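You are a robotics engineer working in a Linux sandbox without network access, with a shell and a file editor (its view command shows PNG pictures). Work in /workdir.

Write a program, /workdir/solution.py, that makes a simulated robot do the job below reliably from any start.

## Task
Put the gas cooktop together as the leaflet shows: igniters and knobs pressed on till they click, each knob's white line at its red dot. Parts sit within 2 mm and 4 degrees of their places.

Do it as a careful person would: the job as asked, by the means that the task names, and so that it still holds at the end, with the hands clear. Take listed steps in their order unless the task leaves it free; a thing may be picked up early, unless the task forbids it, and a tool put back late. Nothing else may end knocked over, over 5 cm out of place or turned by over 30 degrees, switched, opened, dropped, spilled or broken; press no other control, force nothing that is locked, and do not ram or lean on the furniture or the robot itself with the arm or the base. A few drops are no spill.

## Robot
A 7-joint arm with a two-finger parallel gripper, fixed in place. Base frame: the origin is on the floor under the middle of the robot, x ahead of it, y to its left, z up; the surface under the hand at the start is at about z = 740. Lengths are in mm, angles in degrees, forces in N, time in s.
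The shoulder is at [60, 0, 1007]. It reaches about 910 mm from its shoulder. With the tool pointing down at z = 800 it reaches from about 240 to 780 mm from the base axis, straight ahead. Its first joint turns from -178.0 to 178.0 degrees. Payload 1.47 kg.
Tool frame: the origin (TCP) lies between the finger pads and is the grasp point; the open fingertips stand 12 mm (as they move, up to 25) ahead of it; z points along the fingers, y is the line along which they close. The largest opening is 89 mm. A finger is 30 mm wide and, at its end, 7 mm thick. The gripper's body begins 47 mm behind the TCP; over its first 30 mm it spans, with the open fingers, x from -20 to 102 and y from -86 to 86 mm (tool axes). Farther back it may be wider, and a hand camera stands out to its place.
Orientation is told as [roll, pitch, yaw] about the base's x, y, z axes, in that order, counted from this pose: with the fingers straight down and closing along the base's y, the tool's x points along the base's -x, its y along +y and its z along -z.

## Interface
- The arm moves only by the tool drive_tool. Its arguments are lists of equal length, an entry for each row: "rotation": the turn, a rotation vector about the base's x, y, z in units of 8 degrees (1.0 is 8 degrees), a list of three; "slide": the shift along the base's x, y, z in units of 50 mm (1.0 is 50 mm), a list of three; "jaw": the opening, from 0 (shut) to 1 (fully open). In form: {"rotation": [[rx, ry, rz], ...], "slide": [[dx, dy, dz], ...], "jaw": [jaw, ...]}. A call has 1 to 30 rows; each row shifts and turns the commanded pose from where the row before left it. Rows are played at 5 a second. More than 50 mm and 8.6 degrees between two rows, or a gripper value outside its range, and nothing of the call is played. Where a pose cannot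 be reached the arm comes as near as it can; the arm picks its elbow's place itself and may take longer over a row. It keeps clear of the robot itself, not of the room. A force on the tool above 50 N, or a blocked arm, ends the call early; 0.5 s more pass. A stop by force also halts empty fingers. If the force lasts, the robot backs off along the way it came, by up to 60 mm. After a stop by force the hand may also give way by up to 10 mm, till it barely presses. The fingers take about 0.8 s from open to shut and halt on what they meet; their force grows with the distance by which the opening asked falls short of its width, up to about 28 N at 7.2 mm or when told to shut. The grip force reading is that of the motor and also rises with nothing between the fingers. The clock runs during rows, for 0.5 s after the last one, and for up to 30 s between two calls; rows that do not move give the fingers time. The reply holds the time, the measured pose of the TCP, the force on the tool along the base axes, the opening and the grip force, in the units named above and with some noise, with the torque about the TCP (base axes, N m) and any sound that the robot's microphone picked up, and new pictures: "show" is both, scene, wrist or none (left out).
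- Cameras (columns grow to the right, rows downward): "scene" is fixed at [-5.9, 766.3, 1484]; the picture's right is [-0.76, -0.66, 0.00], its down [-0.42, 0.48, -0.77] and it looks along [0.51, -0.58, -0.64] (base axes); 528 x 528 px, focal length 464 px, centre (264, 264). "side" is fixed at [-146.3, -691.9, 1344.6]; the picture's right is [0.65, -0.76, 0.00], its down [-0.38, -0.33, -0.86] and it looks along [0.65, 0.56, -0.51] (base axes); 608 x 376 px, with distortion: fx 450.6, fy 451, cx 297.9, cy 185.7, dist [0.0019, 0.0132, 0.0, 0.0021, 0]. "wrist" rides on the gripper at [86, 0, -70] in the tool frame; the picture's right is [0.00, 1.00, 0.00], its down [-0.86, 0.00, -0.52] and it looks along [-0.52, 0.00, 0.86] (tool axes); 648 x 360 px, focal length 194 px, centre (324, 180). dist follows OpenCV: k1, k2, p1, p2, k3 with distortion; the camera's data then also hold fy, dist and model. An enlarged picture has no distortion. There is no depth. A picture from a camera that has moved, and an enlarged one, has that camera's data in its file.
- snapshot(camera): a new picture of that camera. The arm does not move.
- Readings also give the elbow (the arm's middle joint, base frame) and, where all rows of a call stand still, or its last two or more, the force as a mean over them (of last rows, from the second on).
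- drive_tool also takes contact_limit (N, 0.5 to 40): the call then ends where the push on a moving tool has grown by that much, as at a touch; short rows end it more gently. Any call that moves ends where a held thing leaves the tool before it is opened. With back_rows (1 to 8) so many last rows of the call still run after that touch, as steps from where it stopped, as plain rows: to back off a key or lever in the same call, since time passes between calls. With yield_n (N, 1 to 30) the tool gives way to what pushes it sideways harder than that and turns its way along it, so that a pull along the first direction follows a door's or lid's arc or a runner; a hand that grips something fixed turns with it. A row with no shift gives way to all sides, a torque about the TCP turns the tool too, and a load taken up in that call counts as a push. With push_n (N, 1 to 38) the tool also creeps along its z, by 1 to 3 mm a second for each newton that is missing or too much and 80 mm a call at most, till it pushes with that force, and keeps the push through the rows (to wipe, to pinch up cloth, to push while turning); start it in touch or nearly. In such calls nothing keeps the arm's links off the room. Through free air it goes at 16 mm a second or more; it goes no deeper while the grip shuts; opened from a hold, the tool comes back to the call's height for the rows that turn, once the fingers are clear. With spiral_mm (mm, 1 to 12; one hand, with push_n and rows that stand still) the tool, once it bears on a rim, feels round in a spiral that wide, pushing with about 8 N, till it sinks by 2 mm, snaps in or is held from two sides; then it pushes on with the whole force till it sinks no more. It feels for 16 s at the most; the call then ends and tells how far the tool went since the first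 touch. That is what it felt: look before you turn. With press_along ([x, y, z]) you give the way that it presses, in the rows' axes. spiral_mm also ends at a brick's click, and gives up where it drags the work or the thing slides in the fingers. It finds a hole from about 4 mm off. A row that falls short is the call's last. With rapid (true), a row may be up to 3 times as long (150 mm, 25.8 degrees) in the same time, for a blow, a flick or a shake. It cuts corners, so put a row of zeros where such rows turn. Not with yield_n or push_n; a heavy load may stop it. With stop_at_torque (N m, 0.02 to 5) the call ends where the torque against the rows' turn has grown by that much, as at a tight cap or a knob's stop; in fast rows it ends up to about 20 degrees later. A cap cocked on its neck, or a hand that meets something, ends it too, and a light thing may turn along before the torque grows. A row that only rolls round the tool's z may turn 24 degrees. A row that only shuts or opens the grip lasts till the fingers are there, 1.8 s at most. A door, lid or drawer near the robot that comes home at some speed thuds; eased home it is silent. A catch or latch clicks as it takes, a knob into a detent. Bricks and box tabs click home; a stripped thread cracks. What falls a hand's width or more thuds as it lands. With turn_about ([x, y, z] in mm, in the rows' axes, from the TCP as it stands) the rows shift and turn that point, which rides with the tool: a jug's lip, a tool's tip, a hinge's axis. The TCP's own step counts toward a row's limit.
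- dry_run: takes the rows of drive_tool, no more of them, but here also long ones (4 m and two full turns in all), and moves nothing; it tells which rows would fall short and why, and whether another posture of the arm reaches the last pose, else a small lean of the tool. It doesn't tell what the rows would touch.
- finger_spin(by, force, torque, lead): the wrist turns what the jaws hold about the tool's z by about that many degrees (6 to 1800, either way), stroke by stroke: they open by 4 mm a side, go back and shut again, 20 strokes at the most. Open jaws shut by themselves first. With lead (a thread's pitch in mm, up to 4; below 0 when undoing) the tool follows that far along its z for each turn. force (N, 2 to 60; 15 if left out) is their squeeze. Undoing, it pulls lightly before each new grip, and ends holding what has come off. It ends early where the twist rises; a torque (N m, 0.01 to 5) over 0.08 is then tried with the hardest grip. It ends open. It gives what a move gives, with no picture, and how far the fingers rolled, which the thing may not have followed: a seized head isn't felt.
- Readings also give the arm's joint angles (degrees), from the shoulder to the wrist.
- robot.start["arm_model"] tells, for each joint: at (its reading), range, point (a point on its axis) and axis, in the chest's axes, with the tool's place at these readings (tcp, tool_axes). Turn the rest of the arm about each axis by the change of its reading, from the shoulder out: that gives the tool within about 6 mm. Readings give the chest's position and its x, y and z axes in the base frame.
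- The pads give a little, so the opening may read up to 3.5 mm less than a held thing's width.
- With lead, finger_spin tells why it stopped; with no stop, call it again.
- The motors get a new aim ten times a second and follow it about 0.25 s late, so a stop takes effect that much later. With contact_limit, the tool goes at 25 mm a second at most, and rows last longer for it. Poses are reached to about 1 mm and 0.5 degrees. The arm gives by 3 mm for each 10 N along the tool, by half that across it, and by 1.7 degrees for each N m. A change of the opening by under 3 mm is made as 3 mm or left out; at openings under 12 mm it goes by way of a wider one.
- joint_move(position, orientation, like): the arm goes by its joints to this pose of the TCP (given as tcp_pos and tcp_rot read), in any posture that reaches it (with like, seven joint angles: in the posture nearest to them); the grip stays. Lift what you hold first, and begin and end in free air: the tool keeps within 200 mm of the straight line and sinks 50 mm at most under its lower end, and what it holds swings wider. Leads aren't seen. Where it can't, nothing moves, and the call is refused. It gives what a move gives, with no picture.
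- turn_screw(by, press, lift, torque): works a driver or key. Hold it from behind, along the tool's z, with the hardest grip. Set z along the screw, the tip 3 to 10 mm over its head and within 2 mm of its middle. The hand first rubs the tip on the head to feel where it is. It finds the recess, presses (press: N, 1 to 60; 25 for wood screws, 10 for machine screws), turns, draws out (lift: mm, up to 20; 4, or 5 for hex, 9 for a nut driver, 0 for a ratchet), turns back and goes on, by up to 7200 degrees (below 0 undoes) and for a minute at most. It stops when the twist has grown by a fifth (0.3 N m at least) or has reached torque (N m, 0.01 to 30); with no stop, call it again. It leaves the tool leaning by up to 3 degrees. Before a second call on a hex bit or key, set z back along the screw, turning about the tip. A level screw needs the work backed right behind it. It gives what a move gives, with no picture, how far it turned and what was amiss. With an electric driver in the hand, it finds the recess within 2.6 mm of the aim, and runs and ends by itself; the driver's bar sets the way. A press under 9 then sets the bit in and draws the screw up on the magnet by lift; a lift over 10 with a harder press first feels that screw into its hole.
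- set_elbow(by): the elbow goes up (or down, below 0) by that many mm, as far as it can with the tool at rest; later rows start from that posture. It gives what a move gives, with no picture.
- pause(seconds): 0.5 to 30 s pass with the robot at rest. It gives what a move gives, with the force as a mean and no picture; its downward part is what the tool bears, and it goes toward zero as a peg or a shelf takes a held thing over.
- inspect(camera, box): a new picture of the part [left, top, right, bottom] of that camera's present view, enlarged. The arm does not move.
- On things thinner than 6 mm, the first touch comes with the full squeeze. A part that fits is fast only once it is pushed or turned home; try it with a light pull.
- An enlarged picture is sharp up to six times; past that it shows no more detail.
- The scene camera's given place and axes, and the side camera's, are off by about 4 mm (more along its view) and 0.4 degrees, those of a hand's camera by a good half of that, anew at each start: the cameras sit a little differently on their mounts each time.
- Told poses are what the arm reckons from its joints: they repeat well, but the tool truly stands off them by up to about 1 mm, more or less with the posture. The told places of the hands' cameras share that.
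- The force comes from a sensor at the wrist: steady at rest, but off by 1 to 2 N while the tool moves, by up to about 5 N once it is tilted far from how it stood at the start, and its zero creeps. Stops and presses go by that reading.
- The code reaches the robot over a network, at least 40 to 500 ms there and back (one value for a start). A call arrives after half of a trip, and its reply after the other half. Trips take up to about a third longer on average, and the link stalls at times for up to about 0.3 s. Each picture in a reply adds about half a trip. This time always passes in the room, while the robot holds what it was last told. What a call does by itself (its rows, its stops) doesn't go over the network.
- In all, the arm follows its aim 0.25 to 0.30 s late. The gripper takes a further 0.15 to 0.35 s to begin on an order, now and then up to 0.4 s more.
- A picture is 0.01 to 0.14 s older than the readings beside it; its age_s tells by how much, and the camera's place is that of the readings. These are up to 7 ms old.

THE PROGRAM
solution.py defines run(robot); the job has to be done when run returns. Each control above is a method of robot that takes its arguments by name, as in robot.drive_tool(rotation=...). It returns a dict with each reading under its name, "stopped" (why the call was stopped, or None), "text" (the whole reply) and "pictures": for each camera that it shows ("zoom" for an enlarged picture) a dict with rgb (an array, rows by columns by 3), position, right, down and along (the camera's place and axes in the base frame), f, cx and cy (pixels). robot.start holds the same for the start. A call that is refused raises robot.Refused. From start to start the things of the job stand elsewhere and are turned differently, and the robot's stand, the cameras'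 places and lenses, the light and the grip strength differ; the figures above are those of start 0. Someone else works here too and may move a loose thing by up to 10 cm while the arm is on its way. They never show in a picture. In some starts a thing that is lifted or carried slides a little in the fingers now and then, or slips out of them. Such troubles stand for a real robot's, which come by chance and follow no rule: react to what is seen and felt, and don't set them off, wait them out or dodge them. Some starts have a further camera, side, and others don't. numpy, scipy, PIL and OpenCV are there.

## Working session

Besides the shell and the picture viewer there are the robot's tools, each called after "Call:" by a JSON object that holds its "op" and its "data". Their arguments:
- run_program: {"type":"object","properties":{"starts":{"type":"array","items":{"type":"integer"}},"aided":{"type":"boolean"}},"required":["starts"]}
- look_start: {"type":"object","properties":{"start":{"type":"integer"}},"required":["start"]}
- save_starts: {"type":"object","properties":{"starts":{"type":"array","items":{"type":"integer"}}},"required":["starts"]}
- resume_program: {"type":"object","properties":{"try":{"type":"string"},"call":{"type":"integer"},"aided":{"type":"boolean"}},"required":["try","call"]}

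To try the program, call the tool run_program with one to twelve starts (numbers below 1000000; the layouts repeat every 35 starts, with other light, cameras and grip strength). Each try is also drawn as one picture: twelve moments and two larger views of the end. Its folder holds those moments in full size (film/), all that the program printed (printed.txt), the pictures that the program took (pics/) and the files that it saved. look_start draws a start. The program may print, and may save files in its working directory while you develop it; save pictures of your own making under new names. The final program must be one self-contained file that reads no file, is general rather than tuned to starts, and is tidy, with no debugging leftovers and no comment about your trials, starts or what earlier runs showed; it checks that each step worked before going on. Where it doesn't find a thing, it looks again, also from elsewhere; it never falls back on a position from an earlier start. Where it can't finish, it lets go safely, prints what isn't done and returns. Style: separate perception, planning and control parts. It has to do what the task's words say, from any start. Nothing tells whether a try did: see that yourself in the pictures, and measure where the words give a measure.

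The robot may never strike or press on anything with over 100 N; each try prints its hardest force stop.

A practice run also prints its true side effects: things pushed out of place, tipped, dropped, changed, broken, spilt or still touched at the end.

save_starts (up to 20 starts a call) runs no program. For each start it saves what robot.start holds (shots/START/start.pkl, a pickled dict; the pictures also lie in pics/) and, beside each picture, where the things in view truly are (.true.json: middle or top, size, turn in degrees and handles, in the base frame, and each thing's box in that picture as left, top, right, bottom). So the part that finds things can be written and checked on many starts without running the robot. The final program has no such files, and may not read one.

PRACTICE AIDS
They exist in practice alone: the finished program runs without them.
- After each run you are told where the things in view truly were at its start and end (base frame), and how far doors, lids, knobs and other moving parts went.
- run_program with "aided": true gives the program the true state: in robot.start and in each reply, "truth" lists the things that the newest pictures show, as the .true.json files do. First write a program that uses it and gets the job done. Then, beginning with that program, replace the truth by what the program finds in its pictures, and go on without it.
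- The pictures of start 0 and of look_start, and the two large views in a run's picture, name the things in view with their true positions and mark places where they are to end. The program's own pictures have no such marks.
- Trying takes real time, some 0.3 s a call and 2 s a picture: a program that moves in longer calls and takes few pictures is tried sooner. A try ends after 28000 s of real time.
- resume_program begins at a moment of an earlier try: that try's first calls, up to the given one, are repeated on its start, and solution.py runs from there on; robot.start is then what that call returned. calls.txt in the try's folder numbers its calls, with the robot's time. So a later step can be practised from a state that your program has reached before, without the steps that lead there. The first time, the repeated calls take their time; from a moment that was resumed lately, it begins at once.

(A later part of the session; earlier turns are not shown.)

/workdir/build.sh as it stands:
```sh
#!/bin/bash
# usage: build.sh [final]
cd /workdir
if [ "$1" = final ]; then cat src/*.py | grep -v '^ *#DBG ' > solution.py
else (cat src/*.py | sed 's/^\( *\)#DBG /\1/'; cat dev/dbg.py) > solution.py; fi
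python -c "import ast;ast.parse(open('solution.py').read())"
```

Call:
{"op": "run_program", "data": {"starts": [10,11,12,14,15,16,17,18]}}

```text
start 10: the program ran to its end; ended at 1167 s after 593 calls; force stops 0; side effects: none; picture: runs/043_start10/film.png
truly, at the start (base frame, mm): large burner base middle [576.0, 411.0, 749.0], turned -104.0 degrees; large burner crown middle [437.0, 397.0, 749.0], turned -5.0 degrees; large burner cap middle [422.0, 494.0, 747.0], turned -134.0 degrees; pan support middle [753.0, 415.0, 766.0], turned 9.0 degrees; knob seal middle [402.0, -266.0, 744.0], turned 41.0 degrees; knob collar middle [374.0, -128.0, 745.0], turned -63.0 degrees; small burner base middle [587.0, -287.0, 749.0], turned -67.0 degrees; small burner crown middle [573.0, -408.0, 749.0], turned 101.0 degrees; small burner cap middle [389.0, -360.0, 747.0], turned 34.0 degrees; pan support middle [769.0, -369.0, 766.0], turned -97.0 degrees; knob seal middle [360.0, 43.0, 744.0], turned 89.0 degrees; knob collar middle [334.0, -216.0, 745.0], turned 75.0 degrees; igniter middle [370.0, 132.0, 765.0], turned -90.0 degrees; burner knob middle [378.0, 288.0, 753.0], turned 166.0 degrees; igniter middle [370.0, 87.0, 765.0], turned -90.0 degrees; burner knob middle [348.0, 195.0, 753.0], turned -166.0 degrees
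truly, at the end (base frame, mm): large burner base middle [570.0, 193.0, 788.0], turned -90.0 degrees; large burner crown middle [570.0, 192.0, 799.0], turned -35.0 degrees; large burner cap middle [570.0, 192.0, 809.0], turned -164.0 degrees; pan support middle [571.0, 1.0, 805.0], turned 0.0 degrees; knob seal middle [631.0, -153.0, 783.0], turned 64.0 degrees; knob collar middle [511.0, -153.0, 784.0], turned -63.0 degrees; small burner base middle [571.0, 2.0, 788.0], turned -90.0 degrees; small burner crown middle [571.0, 1.0, 799.0], turned 141.0 degrees; small burner cap middle [570.0, 1.0, 809.0], turned 83.0 degrees; pan support middle [571.0, 192.0, 805.0], turned 0.0 degrees; knob seal middle [511.0, -153.0, 783.0], turned 70.0 degrees; knob collar middle [631.0, -153.0, 784.0], turned 95.0 degrees; igniter middle [604.0, 2.0, 795.0], turned -109.0 degrees; burner knob middle [630.0, -153.0, 802.0], turned -90.0 degrees; igniter middle [610.0, 192.0, 795.0], turned -88.0 degrees; burner knob middle [510.0, -153.0, 802.0], turned -90.0 degrees
large burner base: it does not look right
large burner base: it slipped out of the fingers
knob seal: the fingers did not get hold of it
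pan support: it has slid too far in the fingers
The cooktop is put together.

start 11: the program ran to its end; ended at 1020 s after 572 calls; force stops 0; side effects: none; picture: runs/043_start11/film.png
truly, at the start (base frame, mm): large burner base middle [419.0, 399.0, 749.0], turned -93.0 degrees; large burner crown middle [456.0, 512.0, 749.0], turned -136.0 degrees; large burner cap middle [352.0, 512.0, 747.0], turned -136.0 degrees; pan support middle [668.0, 417.0, 766.0], turned 166.0 degrees; knob seal middle [357.0, -4.0, 744.0], turned 34.0 degrees; knob collar middle [373.0, -117.0, 745.0], turned -177.0 degrees; small burner base middle [512.0, -331.0, 749.0], turned -87.0 degrees; small burner crown middle [540.0, -466.0, 749.0], turned -8.0 degrees; small burner cap middle [347.0, -353.0, 747.0], turned -159.0 degrees; pan support middle [830.0, -324.0, 766.0], turned -172.0 degrees; knob seal middle [325.0, 89.0, 744.0], turned 101.0 degrees; knob collar middle [367.0, -238.0, 745.0], turned 52.0 degrees; igniter middle [400.0, 128.0, 744.0], turned 110.0 degrees; burner knob middle [362.0, 294.0, 753.0], turned -53.0 degrees; igniter middle [377.0, 46.0, 744.0], turned 62.0 degrees; burner knob middle [351.0, 225.0, 753.0], turned -143.0 degrees
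truly, at the end (base frame, mm): large burner base middle [570.0, 193.0, 788.0], turned -90.0 degrees; large burner crown middle [571.0, 193.0, 799.0], turned -166.0 degrees; large burner cap middle [571.0, 192.0, 809.0], turned -175.0 degrees; pan support middle [570.0, 192.0, 805.0], turned 90.0 degrees; knob seal middle [510.0, -153.0, 783.0], turned 15.0 degrees; knob collar middle [510.0, -153.0, 784.0], turned -177.0 degrees; small burner base middle [569.0, 2.0, 788.0], turned -91.0 degrees; small burner crown middle [570.0, 2.0, 799.0], turned 34.0 degrees; small burner cap middle [570.0, 1.0, 809.0], turned -105.0 degrees; pan support middle [570.0, 2.0, 805.0], turned 90.0 degrees; knob seal middle [631.0, -153.0, 783.0], turned 70.0 degrees; knob collar middle [631.0, -153.0, 784.0], turned 72.0 degrees; igniter middle [604.0, 2.0, 795.0], turned 89.0 degrees; burner knob middle [630.0, -153.0, 802.0], turned -90.0 degrees; igniter middle [610.0, 192.0, 795.0], turned 47.0 degrees; burner knob middle [510.0, -153.0, 802.0], turned -90.0 degrees
pan support: it has slid too far in the fingers
The cooktop is put together.

start 12: the program ran to its end; ended at 1009 s after 544 calls; force stops 0; side effects: none; picture: runs/043_start12/film.png
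truly, at the start (base frame, mm): large burner base middle [165.0, 557.0, 749.0], turned -40.0 degrees; large burner crown middle [-51.0, 537.0, 749.0], turned 10.0 degrees; large burner cap middle [63.0, 638.0, 747.0], turned -108.0 degrees; pan support middle [279.0, 732.0, 766.0], turned -65.0 degrees; knob seal middle [266.0, 217.0, 744.0], turned -2.0 degrees; knob collar middle [395.0, 114.0, 745.0], turned -108.0 degrees; small burner base middle [618.0, 88.0, 749.0], turned -48.0 degrees; small burner crown middle [704.0, -87.0, 749.0], turned -18.0 degrees; small burner cap middle [592.0, -82.0, 747.0], turned 177.0 degrees; pan support middle [817.0, 134.0, 766.0], turned 162.0 degrees; knob seal middle [183.0, 374.0, 744.0], turned 131.0 degrees; knob collar middle [501.0, 23.0, 745.0], turned 65.0 degrees; igniter middle [303.0, 273.0, 744.0], turned 122.0 degrees; burner knob middle [73.0, 471.0, 753.0], turned -124.0 degrees; igniter middle [329.0, 228.0, 744.0], turned -79.0 degrees; burner knob middle [131.0, 346.0, 753.0], turned -171.0 degrees
truly, at the end (base frame, mm): large burner base middle [338.0, 469.0, 788.0], turned -44.0 degrees; large burner crown middle [338.0, 469.0, 799.0], turned -40.0 degrees; large burner cap middle [338.0, 468.0, 809.0], turned -137.0 degrees; pan support middle [472.0, 334.0, 805.0], turned -135.0 degrees; knob seal middle [624.0, 267.0, 783.0], turned -54.0 degrees; knob collar middle [540.0, 183.0, 784.0], turned -97.0 degrees; small burner base middle [473.0, 334.0, 788.0], turned -45.0 degrees; small burner crown middle [472.0, 334.0, 799.0], turned 22.0 degrees; small burner cap middle [472.0, 334.0, 809.0], turned -143.0 degrees; pan support middle [338.0, 469.0, 805.0], turned -135.0 degrees; knob seal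 middle [540.0, 183.0, 783.0], turned 80.0 degrees; knob collar middle [625.0, 267.0, 784.0], turned 85.0 degrees; igniter middle [366.0, 496.0, 795.0], turned 147.0 degrees; burner knob middle [540.0, 182.0, 802.0], turned -45.0 degrees; igniter middle [496.0, 358.0, 795.0], turned -50.0 degrees; burner knob middle [624.0, 267.0, 802.0], turned -45.0 degrees
The cooktop is put together.

start 14: the program ran to its end; ended at 1007 s after 523 calls; force stops 0; side effects: none; picture: runs/043_start14/film.png
truly, at the start (base frame, mm): large burner base middle [501.0, 420.0, 749.0], turned -114.0 degrees; large burner crown middle [483.0, 546.0, 749.0], turned 89.0 degrees; large burner cap middle [357.0, 431.0, 747.0], turned 74.0 degrees; pan support middle [672.0, 427.0, 766.0], turned -94.0 degrees; knob seal middle [352.0, -216.0, 744.0], turned 10.0 degrees; knob collar middle [360.0, -88.0, 745.0], turned -30.0 degrees; small burner base middle [505.0, -311.0, 749.0], turned -61.0 degrees; small burner crown middle [381.0, -448.0, 749.0], turned 117.0 degrees; small burner cap middle [369.0, -306.0, 747.0], turned 52.0 degrees; pan support middle [696.0, -346.0, 766.0], turned -52.0 degrees; knob seal middle [356.0, 15.0, 744.0], turned 73.0 degrees; knob collar middle [490.0, -452.0, 745.0], turned -59.0 degrees; igniter middle [348.0, 136.0, 744.0], turned 177.0 degrees; burner knob middle [389.0, 347.0, 753.0], turned -64.0 degrees; igniter middle [371.0, 185.0, 744.0], turned -164.0 degrees; burner knob middle [367.0, 281.0, 753.0], turned 71.0 degrees
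truly, at the end (base frame, mm): large burner base middle [571.0, 193.0, 788.0], turned -90.0 degrees; large burner crown middle [570.0, 192.0, 799.0], turned 59.0 degrees; large burner cap middle [570.0, 192.0, 809.0], turned 34.0 degrees; pan support middle [571.0, 2.0, 805.0], turned -90.0 degrees; knob seal middle [630.0, -154.0, 783.0], turned 35.0 degrees; knob collar middle [510.0, -154.0, 784.0], turned -30.0 degrees; small burner base middle [571.0, 2.0, 788.0], turned -90.0 degrees; small burner crown middle [571.0, 2.0, 799.0], turned 167.0 degrees; small burner cap middle [571.0, 2.0, 809.0], turned 92.0 degrees; pan support middle [571.0, 192.0, 805.0], turned 0.0 degrees; knob seal middle [510.0, -153.0, 783.0], turned 55.0 degrees; knob collar middle [631.0, -154.0, 784.0], turned -19.0 degrees; igniter middle [604.0, 2.0, 795.0], turned 48.0 degrees; burner knob middle [630.0, -153.0, 802.0], turned -90.0 degrees; igniter middle [610.0, 192.0, 795.0], turned 88.0 degrees; burner knob middle [510.0, -153.0, 802.0], turned -90.0 degrees
The cooktop is put together.

start 15: the program ran to its end; ended at 1098 s after 596 calls; force stops 0; side effects: none; picture: runs/043_start15/film.png
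truly, at the start (base frame, mm): large burner base middle [420.0, 291.0, 749.0], turned -94.0 degrees; large burner crown middle [432.0, 413.0, 749.0], turned -29.0 degrees; large burner cap middle [528.0, 356.0, 747.0], turned 172.0 degrees; pan support middle [701.0, 360.0, 766.0], turned -92.0 degrees; knob seal middle [354.0, -71.0, 744.0], turned 110.0 degrees; knob collar middle [377.0, -194.0, 745.0], turned -101.0 degrees; small burner base middle [469.0, -388.0, 749.0], turned -97.0 degrees; small burner crown middle [394.0, -526.0, 749.0], turned -32.0 degrees; small burner cap middle [370.0, -388.0, 747.0], turned -178.0 degrees; pan support middle [695.0, -438.0, 766.0], turned -113.0 degrees; knob seal middle [368.0, -121.0, 744.0], turned 116.0 degrees; knob collar middle [342.0, -270.0, 745.0], turned 175.0 degrees; igniter middle [401.0, 45.0, 744.0], turned 144.0 degrees; burner knob middle [356.0, 184.0, 753.0], turned -77.0 degrees; igniter middle [401.0, -62.0, 744.0], turned 99.0 degrees; burner knob middle [369.0, 115.0, 753.0], turned -144.0 degrees
truly, at the end (base frame, mm): large burner base middle [571.0, 92.0, 788.0], turned -89.0 degrees; large burner crown middle [571.0, 92.0, 799.0], turned -69.0 degrees; large burner cap middle [570.0, 92.0, 809.0], turned 145.0 degrees; pan support middle [570.0, -98.0, 805.0], turned -90.0 degrees; knob seal middle [511.0, -253.0, 783.0], turned 151.0 degrees; knob collar middle [631.0, -253.0, 784.0], turned -91.0 degrees; small burner base middle [571.0, -98.0, 788.0], turned -90.0 degrees; small burner crown middle [571.0, -98.0, 799.0], turned 19.0 degrees; small burner cap middle [571.0, -98.0, 809.0], turned -138.0 degrees; pan support middle [571.0, 93.0, 805.0], turned -90.0 degrees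; knob seal middle [631.0, -253.0, 783.0], turned 115.0 degrees; knob collar middle [511.0, -253.0, 784.0], turned -176.0 degrees; burner knob middle [510.0, -253.0, 802.0], turned -90.0 degrees; burner knob middle [630.0, -253.0, 802.0], turned -90.0 degrees; gas cooktop middle [570.0, -58.0, 770.0], turned -90.0 degrees; cooktop leaflet middle [835.0, -90.0, 873.0], turned -90.0 degrees
large burner cap: it slipped out of the fingers
burner knob: it slipped out of the fingers
pan support: it slipped out of the fingers
pan support: it has slid too far in the fingers
The cooktop is put together.

start 16: the program ran to its end; ended at 943 s after 536 calls; force stops 0; side effects: none; picture: runs/043_start16/film.png
truly, at the start (base frame, mm): large burner base middle [496.0, 386.0, 749.0], turned -103.0 degrees; large burner crown middle [461.0, 503.0, 749.0], turned -93.0 degrees; large burner cap middle [368.0, 493.0, 747.0], turned 122.0 degrees; pan support middle [720.0, 445.0, 766.0], turned 15.0 degrees; knob seal middle [342.0, -20.0, 744.0], turned 150.0 degrees; knob collar middle [363.0, -104.0, 745.0], turned -84.0 degrees; small burner base middle [528.0, -347.0, 749.0], turned 26.0 degrees; small burner crown middle [419.0, -280.0, 749.0], turned -37.0 degrees; small burner cap middle [364.0, -364.0, 747.0], turned -153.0 degrees; pan support middle [751.0, -341.0, 766.0], turned -79.0 degrees; knob seal middle [344.0, -273.0, 744.0], turned -75.0 degrees; knob collar middle [363.0, -185.0, 745.0], turned -101.0 degrees; igniter middle [322.0, 155.0, 744.0], turned -151.0 degrees; burner knob middle [372.0, 358.0, 753.0], turned -159.0 degrees; igniter middle [388.0, -5.0, 744.0], turned 139.0 degrees; burner knob middle [367.0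, 219.0, 753.0], turned -123.0 degrees
truly, at the end (base frame, mm): large burner base middle [571.0, 192.0, 788.0], turned -90.0 degrees; large burner crown middle [570.0, 192.0, 799.0], turned -124.0 degrees; large burner cap middle [570.0, 191.0, 809.0], turned 91.0 degrees; pan support middle [571.0, 192.0, 805.0], turned 90.0 degrees; knob seal middle [510.0, -153.0, 783.0], turned 128.0 degrees; knob collar middle [510.0, -154.0, 784.0], turned -83.0 degrees; small burner base middle [570.0, 2.0, 788.0], turned -90.0 degrees; small burner crown middle [571.0, 2.0, 799.0], turned 3.0 degrees; small burner cap middle [570.0, 2.0, 809.0], turned -103.0 degrees; pan support middle [570.0, 1.0, 805.0], turned -90.0 degrees; knob seal middle [630.0, -153.0, 783.0], turned -50.0 degrees; knob collar middle [630.0, -153.0, 784.0], turned -81.0 degrees; igniter middle [604.0, 2.0, 795.0], turned 71.0 degrees; burner knob middle [630.0, -153.0, 802.0], turned -90.0 degrees; igniter middle [610.0, 192.0, 795.0], turned 114.0 degrees; burner knob middle [510.0, -153.0, 802.0], turned -90.0 degrees
large burner cap: the fingers did not get hold of it
The cooktop is put together.

start 17: the program ran to its end; ended at 927 s after 542 calls; force stops 0; side effects: none; picture: runs/043_start17/film.png
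truly, at the start (base frame, mm): large burner base middle [645.0, -58.0, 749.0], turned -133.0 degrees; large burner crown middle [660.0, 109.0, 749.0], turned -9.0 degrees; large burner cap middle [472.0, 25.0, 747.0], turned 126.0 degrees; pan support middle [793.0, -219.0, 766.0], turned 133.0 degrees; knob seal middle [271.0, -228.0, 744.0], turned -31.0 degrees; knob collar middle [183.0, -333.0, 745.0], turned -59.0 degrees; small burner base middle [29.0, -526.0, 749.0], turned -60.0 degrees; small burner crown middle [43.0, -689.0, 749.0], turned -14.0 degrees; small burner cap middle [130.0, -611.0, 747.0], turned -1.0 degrees; pan support middle [296.0, -811.0, 766.0], turned 112.0 degrees; knob seal middle [240.0, -270.0, 744.0], turned 61.0 degrees; knob collar middle [69.0, -430.0, 745.0], turned 41.0 degrees; igniter middle [323.0, -236.0, 744.0], turned -162.0 degrees; burner knob middle [446.0, -59.0, 753.0], turned -20.0 degrees; igniter middle [301.0, -175.0, 744.0], turned 174.0 degrees; burner knob middle [410.0, -129.0, 753.0], turned 171.0 degrees
truly, at the end (base frame, mm): large burner base middle [539.0, -268.0, 788.0], turned -134.0 degrees; large burner crown middle [538.0, -268.0, 799.0], turned -49.0 degrees; large burner cap middle [539.0, -267.0, 809.0], turned 96.0 degrees; pan support middle [539.0, -266.0, 805.0], turned 135.0 degrees; knob seal middle [338.0, -554.0, 783.0], turned -92.0 degrees; knob collar middle [338.0, -555.0, 784.0], turned -59.0 degrees; small burner base middle [405.0, -403.0, 788.0], turned -135.0 degrees; small burner crown middle [404.0, -402.0, 799.0], turned 36.0 degrees; small burner cap middle [404.0, -402.0, 809.0], turned 38.0 degrees; pan support middle [405.0, -402.0, 805.0], turned 45.0 degrees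; knob seal middle [253.0, -469.0, 783.0], turned 51.0 degrees; knob collar middle [252.0, -469.0, 784.0], turned 61.0 degrees; igniter middle [567.0, -296.0, 795.0], turned 2.0 degrees; burner knob middle [337.0, -554.0, 802.0], turned -135.0 degrees; igniter middle [429.0, -426.0, 795.0], turned -123.0 degrees; burner knob middle [252.0, -469.0, 802.0], turned -135.0 degrees
pan support: it no longer shows where it lay
The cooktop is put together.

start 18: the program ran to its end; ended at 1005 s after 552 calls; force stops 0; side effects: none; picture: runs/043_start18/film.png
truly, at the start (base frame, mm): large burner base middle [128.0, 536.0, 749.0], turned -57.0 degrees; large burner crown middle [39.0, 654.0, 749.0], turned -27.0 degrees; large burner cap middle [-29.0, 553.0, 747.0], turned 45.0 degrees; pan support middle [285.0, 751.0, 766.0], turned -39.0 degrees; knob seal middle [272.0, 187.0, 744.0], turned -5.0 degrees; knob collar middle [429.0, 89.0, 745.0], turned -9.0 degrees; small burner base middle [644.0, 63.0, 749.0], turned 18.0 degrees; small burner crown middle [734.0, -38.0, 749.0], turned 150.0 degrees; small burner cap middle [503.0, 9.0, 747.0], turned -59.0 degrees; pan support middle [820.0, 175.0, 766.0], turned -19.0 degrees; knob seal middle [358.0, 120.0, 744.0], turned 167.0 degrees; knob collar middle [684.0, -96.0, 745.0], turned -131.0 degrees; igniter middle [163.0, 285.0, 744.0], turned 15.0 degrees; burner knob middle [82.0, 425.0, 753.0], turned 113.0 degrees; igniter middle [234.0, 236.0, 744.0], turned 156.0 degrees; burner knob middle [208.0, 336.0, 753.0], turned -63.0 degrees
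truly, at the end (base frame, mm): large burner base middle [338.0, 468.0, 788.0], turned -46.0 degrees; large burner crown middle [338.0, 468.0, 799.0], turned -66.0 degrees; large burner cap middle [338.0, 467.0, 809.0], turned 5.0 degrees; pan support middle [472.0, 334.0, 805.0], turned -135.0 degrees; knob seal middle [540.0, 182.0, 783.0], turned -20.0 degrees; knob collar middle [625.0, 268.0, 784.0], turned 0.0 degrees; small burner base middle [473.0, 334.0, 788.0], turned -46.0 degrees; small burner crown middle [473.0, 334.0, 799.0], turned -179.0 degrees; small burner cap middle [472.0, 334.0, 809.0], turned -29.0 degrees; pan support middle [339.0, 469.0, 805.0], turned 135.0 degrees; knob seal middle [625.0, 267.0, 783.0], turned 165.0 degrees; knob collar middle [541.0, 182.0, 784.0], turned -101.0 degrees; igniter middle [366.0, 496.0, 795.0], turned 94.0 degrees; burner knob middle [540.0, 182.0, 802.0], turned -45.0 degrees; igniter middle [496.0, 358.0, 795.0], turned -50.0 degrees; burner knob middle [624.0, 267.0, 802.0], turned -45.0 degrees
small burner crown: it no longer shows where it lay
The cooktop is put together.
```

```bash
cd /workdir; python dev/ev.py 043;  for r in runs/043_*; do echo $(basename $r) $(grep -h " burner \(large\|small\) " $r/out.txt | awk '{$1="";$2="";print}' | sed 's/  */ /g' | cut -c1-30 | head -8); done
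```

```text
043_start10 122 held 0.66 [] igniter|159 check 0.89 [0.4 0.1 3.4] large burner base|159 SETBACK large burner base it does not look right|174 SETBACK large burner base it slipped out of the fingers|340 SETBACK knob seal the fingers did not get hold of it|364 held 0.76 [0.86, 1.1, -0.0, -3.8, -0.0, -0.6, 0.0] knob seal|503 held 0.24 [0.82, 46.4, 0.6, -14.7, -0.1, -48.3, -0.1] pan support|503 SETBACK pan support it has slid too far in the fingers|593 END cpu 119
043_start11 512 held 0.37 [0.81, 33.2, 0.2, -15.0, -0.1, -36.1, -0.3] pan support|512 SETBACK pan support it has slid too far in the fingers|546 held 0.62 [0.77, 2.3, -0.1, -4.9, -0.0, -3.2, -0.1] pan support|572 END cpu 85
043_start12 544 END cpu 82
043_start14 108 cost 15.4 igniter|523 END cpu 83
043_start15 162 held 0.58 [0.79, 0.3, 0.1, -4.2, 0.0, 0.7, -0.9] large burner base|262 SETBACK large burner cap it slipped out of the fingers|418 SETBACK burner knob it slipped out of the fingers|520 SETBACK pan support it slipped out of the fingers|538 held 0.33 [0.78, 32.9, 0.4, -17.0, 0.0, -34.9, 0.1] pan support|538 SETBACK pan support it has slid too far in the fingers|596 END cpu 97
043_start16 263 SETBACK large burner cap the fingers did not get hold of it|536 END cpu 88
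043_start17 40 REFUSED [ 10. -7.4 0.5 99.2 -15.4 78.1 57.4] [-44.73 -46.48 0. 131.|42 REFUSED [ -1.8 -52.9 -21.8 129.6 -26.2 83.2 25.8] [-23.26 -49.69 -1|43 REFUSED [ -1.8 -52.9 -21.8 129.6 -26.2 83.2 25.8] [-44.73 -46.48 0.|103 check 0.61 [-1. -0.4 0. ] igniter|301 REFUSED [-71.3 -62.6 49.2 167.1 32.9 55. 37.1] [-56.41 -56.72 32.8|302 REFUSED [-71.3 -62.6 49.2 167.1 32.9 55. 37.1] [-41.52 -50.84 16.4|303 REFUSED [-71.3 -62.6 49.2 167.1 32.9 55. 37.1] [-26.63 -44.97 -0. |496 again 0.0 [-2.7 2.7 0.4] pan support|496 SETBACK pan support it no longer shows where it lay|542 END cpu 84
043_start18 230 again 0.01 [-2.4 -1. 0. ] small burner crown|230 SETBACK small burner crown it no longer shows where it lay|552 END cpu 90
043_start10 large 0.0 [0.4 0.6] small 0.0 [ 0.3 -0.4]
043_start11 large 0.0 [1. 0.2] small 0.0 [ 0.3 -0.6]
043_start12 large 0.0 [1.1 1.2] large 0.0 [0.5 0.1] small 0.0 [0.4 1.4] small 0.0 [-0.2 -0. ]
043_start14 large 0.0 [0.4 0.1] small 0.0 [ 1.1 -0.2]
043_start15 large 0.0 [0.7 0. ] small 0.0 [ 0.9 -0.3]
043_start16 large 0.0 [ 0.2 -0.6] small 0.0 [ 0.3 -0.3]
043_start17 large 0.0 [ 0.3 -0.8] small 0.0 [ 0.1 -0.6]
043_start18 large 0.0 [0.9 1.1] large 0.0 [-0. -0.5] small 0.0 [0.3 0.7]
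```

```bash
cd /workdir; ./build.sh; df -h /workdir | tail -1
```

```text
/dev/vda        252G  2.2G   80G   3% /
```

Call:
{"op": "run_program", "data": {"starts": [54,55,56,57,58,59,60,61]}}

```text
start 54: the program ran to its end; ended at 1256 s after 590 calls; force stops 0; side effects: none; picture: runs/044_start54/film.png
truly, at the start (base frame, mm): large burner base middle [196.0, 606.0, 749.0], turned 127.0 degrees; large burner crown middle [113.0, 689.0, 749.0], turned -138.0 degrees; large burner cap middle [147.0, 499.0, 747.0], turned 49.0 degrees; pan support middle [294.0, 756.0, 766.0], turned -50.0 degrees; knob seal middle [308.0, 230.0, 744.0], turned -46.0 degrees; knob collar middle [415.0, 114.0, 745.0], turned -113.0 degrees; small burner base middle [656.0, 60.0, 749.0], turned 14.0 degrees; small burner crown middle [581.0, -65.0, 749.0], turned -122.0 degrees; small burner cap middle [731.0, -55.0, 747.0], turned -71.0 degrees; pan support middle [837.0, 151.0, 766.0], turned 121.0 degrees; knob seal middle [369.0, 181.0, 744.0], turned -130.0 degrees; knob collar middle [478.0, 40.0, 745.0], turned -53.0 degrees; igniter middle [239.0, 284.0, 765.0], turned -45.0 degrees; burner knob middle [77.0, 441.0, 753.0], turned 165.0 degrees; igniter middle [210.0, 243.0, 744.0], turned 46.0 degrees; burner knob middle [179.0, 362.0, 753.0], turned -166.0 degrees
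truly, at the end (base frame, mm): large burner base middle [339.0, 468.0, 788.0], turned -44.0 degrees; large burner crown middle [338.0, 468.0, 799.0], turned -168.0 degrees; large burner cap middle [338.0, 468.0, 809.0], turned 20.0 degrees; pan support middle [473.0, 334.0, 805.0], turned -45.0 degrees; knob collar middle [625.0, 266.0, 784.0], turned -103.0 degrees; small burner base middle [473.0, 334.0, 788.0], turned -45.0 degrees; small burner crown middle [473.0, 334.0, 799.0], turned -82.0 degrees; small burner cap middle [473.0, 334.0, 809.0], turned -31.0 degrees; pan support middle [338.0, 469.0, 805.0], turned -135.0 degrees; knob seal middle [625.0, 267.0, 783.0], turned -142.0 degrees; knob collar middle [540.0, 181.0, 784.0], turned -34.0 degrees; igniter middle [496.0, 358.0, 795.0], turned -66.0 degrees; burner knob middle [540.0, 182.0, 802.0], turned -45.0 degrees; igniter middle [366.0, 496.0, 795.0], turned 127.0 degrees; burner knob middle [624.0, 267.0, 802.0], turned -45.0 degrees; gas cooktop middle [444.0, 362.0, 770.0], turned -45.0 degrees
small burner base: it does not look right
pan support: it no longer shows where it lay
pan support: it has slid too far in the fingers
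The cooktop is put together.

start 55: the program ran to its end; ended at 957 s after 538 calls; force stops 0; side effects: none; picture: runs/044_start55/film.png
truly, at the start (base frame, mm): large burner base middle [58.0, 615.0, 749.0], turned -65.0 degrees; large burner crown middle [-121.0, 648.0, 749.0], turned -12.0 degrees; large burner cap middle [-48.0, 552.0, 747.0], turned -132.0 degrees; pan support middle [161.0, 772.0, 766.0], turned -26.0 degrees; knob seal middle [232.0, 291.0, 744.0], turned -81.0 degrees; knob collar middle [360.0, 145.0, 745.0], turned -12.0 degrees; small burner base middle [542.0, 109.0, 749.0], turned 52.0 degrees; small burner crown middle [673.0, 49.0, 749.0], turned 47.0 degrees; small burner cap middle [542.0, -41.0, 747.0], turned -141.0 degrees; pan support middle [766.0, 245.0, 766.0], turned -171.0 degrees; knob seal middle [280.0, 198.0, 744.0], turned -63.0 degrees; knob collar middle [422.0, 77.0, 745.0], turned -162.0 degrees; burner knob middle [-10.0, 481.0, 753.0], turned -63.0 degrees; igniter middle [168.0, 310.0, 744.0], turned 58.0 degrees; burner knob middle [100.0, 420.0, 753.0], turned -46.0 degrees; gas cooktop middle [373.0, 433.0, 770.0], turned -45.0 degrees
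truly, at the end (base frame, mm): large burner base middle [268.0, 540.0, 788.0], turned -45.0 degrees; large burner crown middle [268.0, 540.0, 799.0], turned -52.0 degrees; large burner cap middle [268.0, 539.0, 809.0], turned -172.0 degrees; pan support middle [267.0, 538.0, 805.0], turned -45.0 degrees; knob seal middle [469.0, 252.0, 783.0], turned 170.0 degrees; knob collar middle [469.0, 252.0, 784.0], turned -2.0 degrees; small burner base middle [402.0, 405.0, 788.0], turned -45.0 degrees; small burner crown middle [402.0, 405.0, 799.0], turned 87.0 degrees; small burner cap middle [402.0, 405.0, 809.0], turned -91.0 degrees; pan support middle [402.0, 404.0, 805.0], turned -135.0 degrees; knob seal middle [554.0, 337.0, 783.0], turned -55.0 degrees; knob collar middle [554.0, 338.0, 784.0], turned -143.0 degrees; burner knob middle [554.0, 337.0, 802.0], turned -45.0 degrees; igniter middle [295.0, 567.0, 795.0], turned 163.0 degrees; burner knob middle [469.0, 253.0, 802.0], turned -45.0 degrees; gas cooktop middle [373.0, 433.0, 770.0], turned -45.0 degrees
small burner base: it no longer shows where it lay
The cooktop is put together.

start 56: the program ran to its end; ended at 1043 s after 562 calls; force stops 0; side effects: none; picture: runs/044_start56/film.png
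truly, at the start (base frame, mm): large burner base middle [518.0, 390.0, 749.0], turned 95.0 degrees; large burner crown middle [494.0, 531.0, 749.0], turned 114.0 degrees; large burner cap middle [402.0, 391.0, 747.0], turned -161.0 degrees; pan support middle [708.0, 428.0, 766.0], turned 65.0 degrees; knob seal middle [355.0, -214.0, 744.0], turned -80.0 degrees; knob collar middle [365.0, -148.0, 745.0], turned 123.0 degrees; small burner base middle [566.0, -292.0, 749.0], turned -76.0 degrees; small burner crown middle [596.0, -416.0, 749.0], turned 43.0 degrees; small burner cap middle [391.0, -284.0, 747.0], turned 43.0 degrees; pan support middle [790.0, -332.0, 766.0], turned 161.0 degrees; knob seal middle [371.0, 40.0, 744.0], turned -66.0 degrees; knob collar middle [436.0, -392.0, 745.0], turned -51.0 degrees; igniter middle [318.0, 212.0, 744.0], turned -36.0 degrees; burner knob middle [355.0, 297.0, 753.0], turned -98.0 degrees; igniter middle [337.0, 92.0, 744.0], turned -155.0 degrees; burner knob middle [379.0, 212.0, 753.0], turned -151.0 degrees
truly, at the end (base frame, mm): large burner base middle [570.0, 192.0, 788.0], turned -91.0 degrees; large burner crown middle [570.0, 192.0, 799.0], turned 84.0 degrees; large burner cap middle [569.0, 192.0, 809.0], turned 169.0 degrees; pan support middle [571.0, 191.0, 805.0], turned 90.0 degrees; knob seal middle [510.0, -154.0, 783.0], turned -65.0 degrees; knob collar middle [630.0, -154.0, 784.0], turned 142.0 degrees; small burner base middle [571.0, 2.0, 788.0], turned -90.0 degrees; small burner crown middle [570.0, 2.0, 799.0], turned 72.0 degrees; small burner cap middle [570.0, 1.0, 809.0], turned 80.0 degrees; pan support middle [570.0, 2.0, 805.0], turned -90.0 degrees; knob seal middle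 [631.0, -154.0, 783.0], turned -166.0 degrees; knob collar middle [511.0, -154.0, 784.0], turned -21.0 degrees; igniter middle [610.0, 192.0, 795.0], turned 100.0 degrees; burner knob middle [630.0, -153.0, 802.0], turned -90.0 degrees; igniter middle [604.0, 2.0, 795.0], turned 49.0 degrees; burner knob middle [510.0, -153.0, 802.0], turned -90.0 degrees
large burner base: it does not look right
small burner crown: it no longer shows where it lay
The cooktop is put together.

start 57: the program ran to its end; ended at 1139 s after 571 calls; force stops 0; side effects: none; picture: runs/044_start57/film.png
truly, at the start (base frame, mm): large burner base middle [561.0, 313.0, 749.0], turned 85.0 degrees; large burner crown middle [426.0, 391.0, 749.0], turned -157.0 degrees; large burner cap middle [420.0, 260.0, 747.0], turned -15.0 degrees; pan support middle [762.0, 357.0, 766.0], turned -130.0 degrees; knob seal middle [332.0, -1.0, 744.0], turned 140.0 degrees; knob collar middle [346.0, -155.0, 745.0], turned -49.0 degrees; small burner base middle [529.0, -387.0, 749.0], turned -65.0 degrees; small burner crown middle [510.0, -504.0, 749.0], turned -24.0 degrees; small burner cap middle [393.0, -549.0, 747.0], turned -24.0 degrees; pan support middle [737.0, -459.0, 766.0], turned 62.0 degrees; knob seal middle [343.0, -69.0, 744.0], turned -21.0 degrees; knob collar middle [370.0, -247.0, 745.0], turned -93.0 degrees; igniter middle [320.0, 22.0, 744.0], turned -10.0 degrees; burner knob middle [370.0, 162.0, 753.0], turned -39.0 degrees; igniter middle [370.0, -13.0, 765.0], turned -90.0 degrees; burner knob middle [367.0, 90.0, 753.0], turned 84.0 degrees
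truly, at the end (base frame, mm): large burner base middle [571.0, 92.0, 788.0], turned -90.0 degrees; large burner crown middle [571.0, 91.0, 799.0], turned 163.0 degrees; large burner cap middle [570.0, 92.0, 809.0], turned -45.0 degrees; pan support middle [571.0, 92.0, 805.0], turned -90.0 degrees; knob seal middle [630.0, -254.0, 783.0], turned 113.0 degrees; knob collar middle [511.0, -253.0, 784.0], turned -50.0 degrees; small burner base middle [570.0, -97.0, 788.0], turned -91.0 degrees; small burner crown middle [571.0, -98.0, 799.0], turned 21.0 degrees; small burner cap middle [571.0, -98.0, 809.0], turned 26.0 degrees; pan support middle [571.0, -98.0, 805.0], turned 0.0 degrees; knob seal middle [511.0, -253.0, 783.0], turned 116.0 degrees; knob collar middle [631.0, -254.0, 784.0], turned -73.0 degrees; igniter middle [610.0, 92.0, 795.0], turned 71.0 degrees; burner knob middle [630.0, -253.0, 802.0], turned -90.0 degrees; igniter middle [604.0, -98.0, 795.0], turned -99.0 degrees; burner knob middle [510.0, -253.0, 802.0], turned -90.0 degrees
small burner crown: it slipped out of the fingers
knob seal: it slipped out of the fingers
The cooktop is put together.

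start 58: the program ran to its end; ended at 1067 s after 556 calls; force stops 0; side effects: none; picture: runs/044_start58/film.png
truly, at the start (base frame, mm): large burner base middle [166.0, 571.0, 749.0], turned -44.0 degrees; large burner crown middle [-6.0, 544.0, 749.0], turned -180.0 degrees; large burner cap middle [95.0, 660.0, 747.0], turned 102.0 degrees; pan support middle [311.0, 769.0, 766.0], turned -146.0 degrees; knob seal middle [275.0, 196.0, 744.0], turned 33.0 degrees; knob collar middle [337.0, 171.0, 745.0], turned -40.0 degrees; small burner base middle [661.0, 85.0, 749.0], turned -12.0 degrees; small burner crown middle [730.0, 5.0, 749.0], turned -131.0 degrees; small burner cap middle [590.0, -73.0, 747.0], turned -44.0 degrees; pan support middle [816.0, 198.0, 766.0], turned 128.0 degrees; knob seal middle [461.0, 66.0, 744.0], turned 38.0 degrees; knob collar middle [691.0, -109.0, 745.0], turned -142.0 degrees; igniter middle [227.0, 250.0, 744.0], turned 76.0 degrees; burner knob middle [150.0, 351.0, 753.0], turned 63.0 degrees; igniter middle [229.0, 209.0, 744.0], turned 159.0 degrees; burner knob middle [181.0, 300.0, 753.0], turned 133.0 degrees
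truly, at the end (base frame, mm): large burner base middle [338.0, 469.0, 788.0], turned -47.0 degrees; large burner crown middle [339.0, 468.0, 799.0], turned 141.0 degrees; large burner cap middle [339.0, 468.0, 809.0], turned 72.0 degrees; pan support middle [473.0, 334.0, 805.0], turned 135.0 degrees; knob seal middle [540.0, 182.0, 783.0], turned 15.0 degrees; knob collar middle [625.0, 267.0, 784.0], turned -50.0 degrees; small burner base middle [473.0, 334.0, 788.0], turned -45.0 degrees; small burner crown middle [473.0, 335.0, 799.0], turned -101.0 degrees; small burner cap middle [473.0, 334.0, 809.0], turned -4.0 degrees; pan support middle [338.0, 469.0, 805.0], turned -135.0 degrees; knob seal middle [625.0, 267.0, 783.0], turned 68.0 degrees; knob collar middle [540.0, 183.0, 784.0], turned -112.0 degrees; igniter middle [366.0, 496.0, 795.0], turned 150.0 degrees; burner knob middle [540.0, 182.0, 802.0], turned -45.0 degrees; igniter middle [496.0, 358.0, 795.0], turned -5.0 degrees; burner knob middle [624.0, 267.0, 802.0], turned -45.0 degrees
The cooktop is put together.

start 59: the program ran to its end; ended at 1055 s after 540 calls; force stops 0; side effects: none; picture: runs/044_start59/film.png
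truly, at the start (base frame, mm): large burner base middle [648.0, -62.0, 749.0], turned 169.0 degrees; large burner crown middle [760.0, 21.0, 749.0], turned 26.0 degrees; large burner cap middle [567.0, 70.0, 747.0], turned -84.0 degrees; pan support middle [807.0, -193.0, 766.0], turned -162.0 degrees; knob seal middle [267.0, -212.0, 744.0], turned 89.0 degrees; knob collar middle [187.0, -334.0, 745.0], turned -55.0 degrees; small burner base middle [112.0, -599.0, 749.0], turned -133.0 degrees; small burner crown middle [37.0, -660.0, 749.0], turned -101.0 degrees; small burner cap middle [68.0, -505.0, 747.0], turned -124.0 degrees; pan support middle [284.0, -781.0, 766.0], turned -161.0 degrees; knob seal middle [-41.0, -545.0, 744.0], turned 144.0 degrees; knob collar middle [96.0, -389.0, 745.0], turned 106.0 degrees; igniter middle [349.0, -209.0, 744.0], turned 40.0 degrees; burner knob middle [442.0, -48.0, 753.0], turned -109.0 degrees; igniter middle [346.0, -138.0, 744.0], turned 50.0 degrees; burner knob middle [403.0, -107.0, 753.0], turned 50.0 degrees
truly, at the end (base frame, mm): large burner base middle [540.0, -268.0, 788.0], turned -135.0 degrees; large burner crown middle [540.0, -268.0, 799.0], turned -4.0 degrees; large burner cap middle [539.0, -267.0, 809.0], turned -115.0 degrees; pan support middle [539.0, -268.0, 805.0], turned 135.0 degrees; knob seal middle [338.0, -554.0, 783.0], turned 50.0 degrees; knob collar middle [253.0, -470.0, 784.0], turned -55.0 degrees; small burner base middle [405.0, -402.0, 788.0], turned -135.0 degrees; small burner crown middle [405.0, -402.0, 799.0], turned -51.0 degrees; small burner cap middle [404.0, -402.0, 809.0], turned -84.0 degrees; pan support middle [405.0, -402.0, 805.0], turned 135.0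 degrees; knob seal middle [253.0, -469.0, 783.0], turned -177.0 degrees; knob collar middle [338.0, -555.0, 784.0], turned 126.0 degrees; burner knob middle [252.0, -469.0, 802.0], turned -135.0 degrees; igniter middle [567.0, -296.0, 795.0], turned 0.0 degrees; burner knob middle [337.0, -554.0, 802.0], turned -135.0 degrees; gas cooktop middle [433.0, -373.0, 770.0], turned -135.0 degrees
The cooktop is put together.

start 60: the program ran to its end; ended at 1136 s after 563 calls; force stops 0; side effects: none; picture: runs/044_start60/film.png
truly, at the start (base frame, mm): large burner base middle [533.0, 372.0, 749.0], turned -101.0 degrees; large burner crown middle [482.0, 501.0, 749.0], turned 114.0 degrees; large burner cap middle [377.0, 367.0, 747.0], turned -134.0 degrees; pan support middle [746.0, 447.0, 766.0], turned -2.0 degrees; knob seal middle [389.0, 11.0, 744.0], turned 160.0 degrees; knob collar middle [368.0, -69.0, 745.0], turned 50.0 degrees; small burner base middle [491.0, -320.0, 749.0], turned -155.0 degrees; small burner crown middle [506.0, -437.0, 749.0], turned -45.0 degrees; small burner cap middle [381.0, -449.0, 747.0], turned -68.0 degrees; pan support middle [715.0, -325.0, 766.0], turned 102.0 degrees; knob seal middle [320.0, -1.0, 744.0], turned 0.0 degrees; knob collar middle [374.0, -157.0, 745.0], turned -8.0 degrees; igniter middle [348.0, 66.0, 744.0], turned 179.0 degrees; burner knob middle [368.0, 282.0, 753.0], turned -55.0 degrees; igniter middle [396.0, 94.0, 744.0], turned -56.0 degrees; burner knob middle [377.0, 186.0, 753.0], turned -117.0 degrees
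truly, at the end (base frame, mm): large burner base middle [571.0, 192.0, 788.0], turned -90.0 degrees; large burner crown middle [570.0, 192.0, 799.0], turned 84.0 degrees; large burner cap middle [570.0, 191.0, 809.0], turned -164.0 degrees; pan support middle [571.0, 191.0, 805.0], turned 90.0 degrees; knob seal middle [630.0, -154.0, 783.0], turned 141.0 degrees; knob collar middle [630.0, -153.0, 784.0], turned 40.0 degrees; small burner base middle [571.0, 2.0, 788.0], turned -90.0 degrees; small burner crown middle [570.0, 1.0, 799.0], turned -5.0 degrees; small burner cap middle [570.0, 1.0, 809.0], turned -18.0 degrees; pan support middle [571.0, 1.0, 805.0], turned 90.0 degrees; knob seal middle [510.0, -154.0, 783.0], turned -20.0 degrees; knob collar middle [510.0, -153.0, 784.0], turned 2.0 degrees; igniter middle [604.0, 2.0, 795.0], turned 46.0 degrees; burner knob middle [630.0, -153.0, 802.0], turned -90.0 degrees; burner knob middle [510.0, -153.0, 802.0], turned -90.0 degrees; gas cooktop middle [570.0, 42.0, 770.0], turned -90.0 degrees
igniter: it does not lie as it was laid
igniter: it does not lie as it was laid
small burner cap: it no longer shows where it lay
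The cooktop is put together.

start 61: the program ran to its end; ended at 941 s after 512 calls; force stops 0; side effects: none; picture: runs/044_start61/film.png
truly, at the start (base frame, mm): large burner base middle [503.0, 280.0, 749.0], turned -113.0 degrees; large burner crown middle [515.0, 406.0, 749.0], turned 156.0 degrees; large burner cap middle [349.0, 373.0, 747.0], turned 158.0 degrees; pan support middle [770.0, 327.0, 766.0], turned 139.0 degrees; knob seal middle [369.0, -98.0, 744.0], turned -62.0 degrees; knob collar middle [359.0, -208.0, 745.0], turned 10.0 degrees; small burner base middle [512.0, -436.0, 749.0], turned 59.0 degrees; small burner crown middle [486.0, -566.0, 749.0], turned -82.0 degrees; small burner cap middle [360.0, -471.0, 747.0], turned -164.0 degrees; pan support middle [699.0, -433.0, 766.0], turned -82.0 degrees; knob seal middle [322.0, 72.0, 744.0], turned -152.0 degrees; knob collar middle [355.0, -336.0, 745.0], turned -90.0 degrees; igniter middle [370.0, 32.0, 765.0], turned -90.0 degrees; burner knob middle [364.0, 193.0, 753.0], turned 162.0 degrees; igniter middle [334.0, -39.0, 744.0], turned 38.0 degrees; burner knob middle [388.0, 115.0, 753.0], turned -171.0 degrees
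truly, at the end (base frame, mm): large burner base middle [570.0, 92.0, 788.0], turned -90.0 degrees; large burner crown middle [570.0, 92.0, 799.0], turned 126.0 degrees; large burner cap middle [569.0, 92.0, 809.0], turned 118.0 degrees; pan support middle [571.0, -98.0, 805.0], turned 0.0 degrees; knob seal middle [511.0, -253.0, 783.0], turned -75.0 degrees; knob collar middle [510.0, -253.0, 784.0], turned 20.0 degrees; small burner base middle [571.0, -99.0, 788.0], turned -90.0 degrees; small burner crown middle [570.0, -99.0, 799.0], turned -42.0 degrees; small burner cap middle [570.0, -99.0, 809.0], turned -114.0 degrees; pan support middle [571.0, 92.0, 805.0], turned 0.0 degrees; knob seal middle [631.0, -253.0, 783.0], turned 178.0 degrees; knob collar middle [631.0, -254.0, 784.0], turned -60.0 degrees; igniter middle [604.0, -98.0, 795.0], turned -111.0 degrees; burner knob middle [630.0, -253.0, 802.0], turned -90.0 degrees; igniter middle [610.0, 92.0, 795.0], turned 79.0 degrees; burner knob middle [510.0, -253.0, 802.0], turned -90.0 degrees
The cooktop is put together.
```

```bash
cd /workdir; python dev/ev.py 044;  for r in runs/044_*; do echo $(basename $r) $(grep -h " burner \(large\|small\) " $r/out.txt | awk '{$1="";$2="";print}' | sed 's/  */ /g' | cut -c1-30 | head -8); done
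```

```text
044_start54 7 REFUSED [ 84. -35. 1.9 126.2 1.6 62.6 -1.3] [121.69 -35.09 0. 126.38|113 held 0.49 [] igniter|186 check 0.73 [-0.4 0.7 -3.6] small burner base|186 SETBACK small burner base it does not look right|500 again 0.0 [ 1.2 2.2 -0.9] pan support|500 SETBACK pan support it no longer shows where it lay|521 held 0.33 [0.74, 35.0, 0.0, -14.0, 0.1, -37.1, 0.2] pan support|521 SETBACK pan support it has slid too far in the fingers|590 END cpu 85
044_start55 103 cost 11.2 igniter|176 again 0.0 [-2.5 0.2 -0.2] small burner base|176 SETBACK small burner base it no longer shows where it lay|528 check 0.65 [ 0.8 -0.1 -0.3] pan support|538 END cpu 76
044_start56 89 held 0.63 [] igniter|176 check 0.77 [-0.1 -0.6 4.3] large burner base|176 SETBACK large burner base it does not look right|261 again 0.02 [ 0. -1.6 0. ] small burner crown|261 SETBACK small burner crown it no longer shows where it lay|562 END cpu 86
044_start57 114 held 0.46 [] igniter|118 held 0.66 [] igniter|122 held 0.6 [] igniter|227 SETBACK small burner crown it slipped out of the fingers|353 SETBACK knob seal it slipped out of the fingers|482 held 0.62 [0.82, -0.1, -0.2, -8.4, 0.0, 1.6, 0.0] burner knob|571 END cpu 90
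044_start58 181 check 0.81 [ 0.5 0.3 -2.7] large burner base|556 END cpu 79
044_start59 40 REFUSED [ 5.4 -7.9 4.8 100.2 -14.6 77.3 56.9] [-45.1 -46.87 0. 131.|42 REFUSED [ -2.1 -53.2 -22.1 130.4 -26.1 82.7 25.6] [-23.6 -50.03 -11|43 REFUSED [ -2.1 -53.2 -22.1 130.4 -26.1 82.7 25.6] [-45.1 -46.87 0. |58 REFUSED [-62.9 -75.8 59.9 164.5 49.9 66. 23.4] [-48.6 -67.73 44.92 |59 REFUSED [-62.9 -75.8 59.9 164.5 49.9 66. 23.4] [-34.3 -59.65 29.95 |92 held 0.67 [] igniter|108 cost 12.7 igniter|540 END cpu 78
044_start60 58 cost 13.6 igniter|75 parked 0.47 [-0. 2.8 -0. ] igniter|75 SETBACK igniter it does not lie as it was laid|115 cost 9.4 igniter|132 parked 0.16 [-0.5 27.9 -1.6] igniter|132 SETBACK igniter it does not lie as it was laid|309 again 0.0 [ 3.1 -0.6 0. ] small burner cap|309 SETBACK small burner cap it no longer shows where it lay|563 END cpu 102
044_start61 118 held 0.66 [] igniter|512 END cpu 77
044_start54 large 0.0 [1.2 0.7] large 0.0 [-0.1 -0.4] small 0.0 [0.2 0.9]
044_start55 large 0.0 [1.1 0.5] small 0.0 [0.2 0.6]
044_start56 large 0.0 [-0.2 0.4] small 0.0 [ 0.3 -0.8]
044_start57 large 0.0 [ 0.6 -0.5] small 0.0 [1.3 0.1]
044_start58 large 0.0 [0.8 1.2] large 0.0 [ 1.1 -0.3] small 0.0 [0.5 0.7]
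044_start59 large 0.0 [ 0.5 -1.9] large 0.0 [ 1. -0.4] small 0.0 [ 0.2 -0.8]
044_start60 large 0.0 [ 0.4 -0.4] small 0.0 [ 0.3 -0.6]
044_start61 large 0.0 [-0.7 0.2] small 0.0 [ 0.4 -0.5]
```

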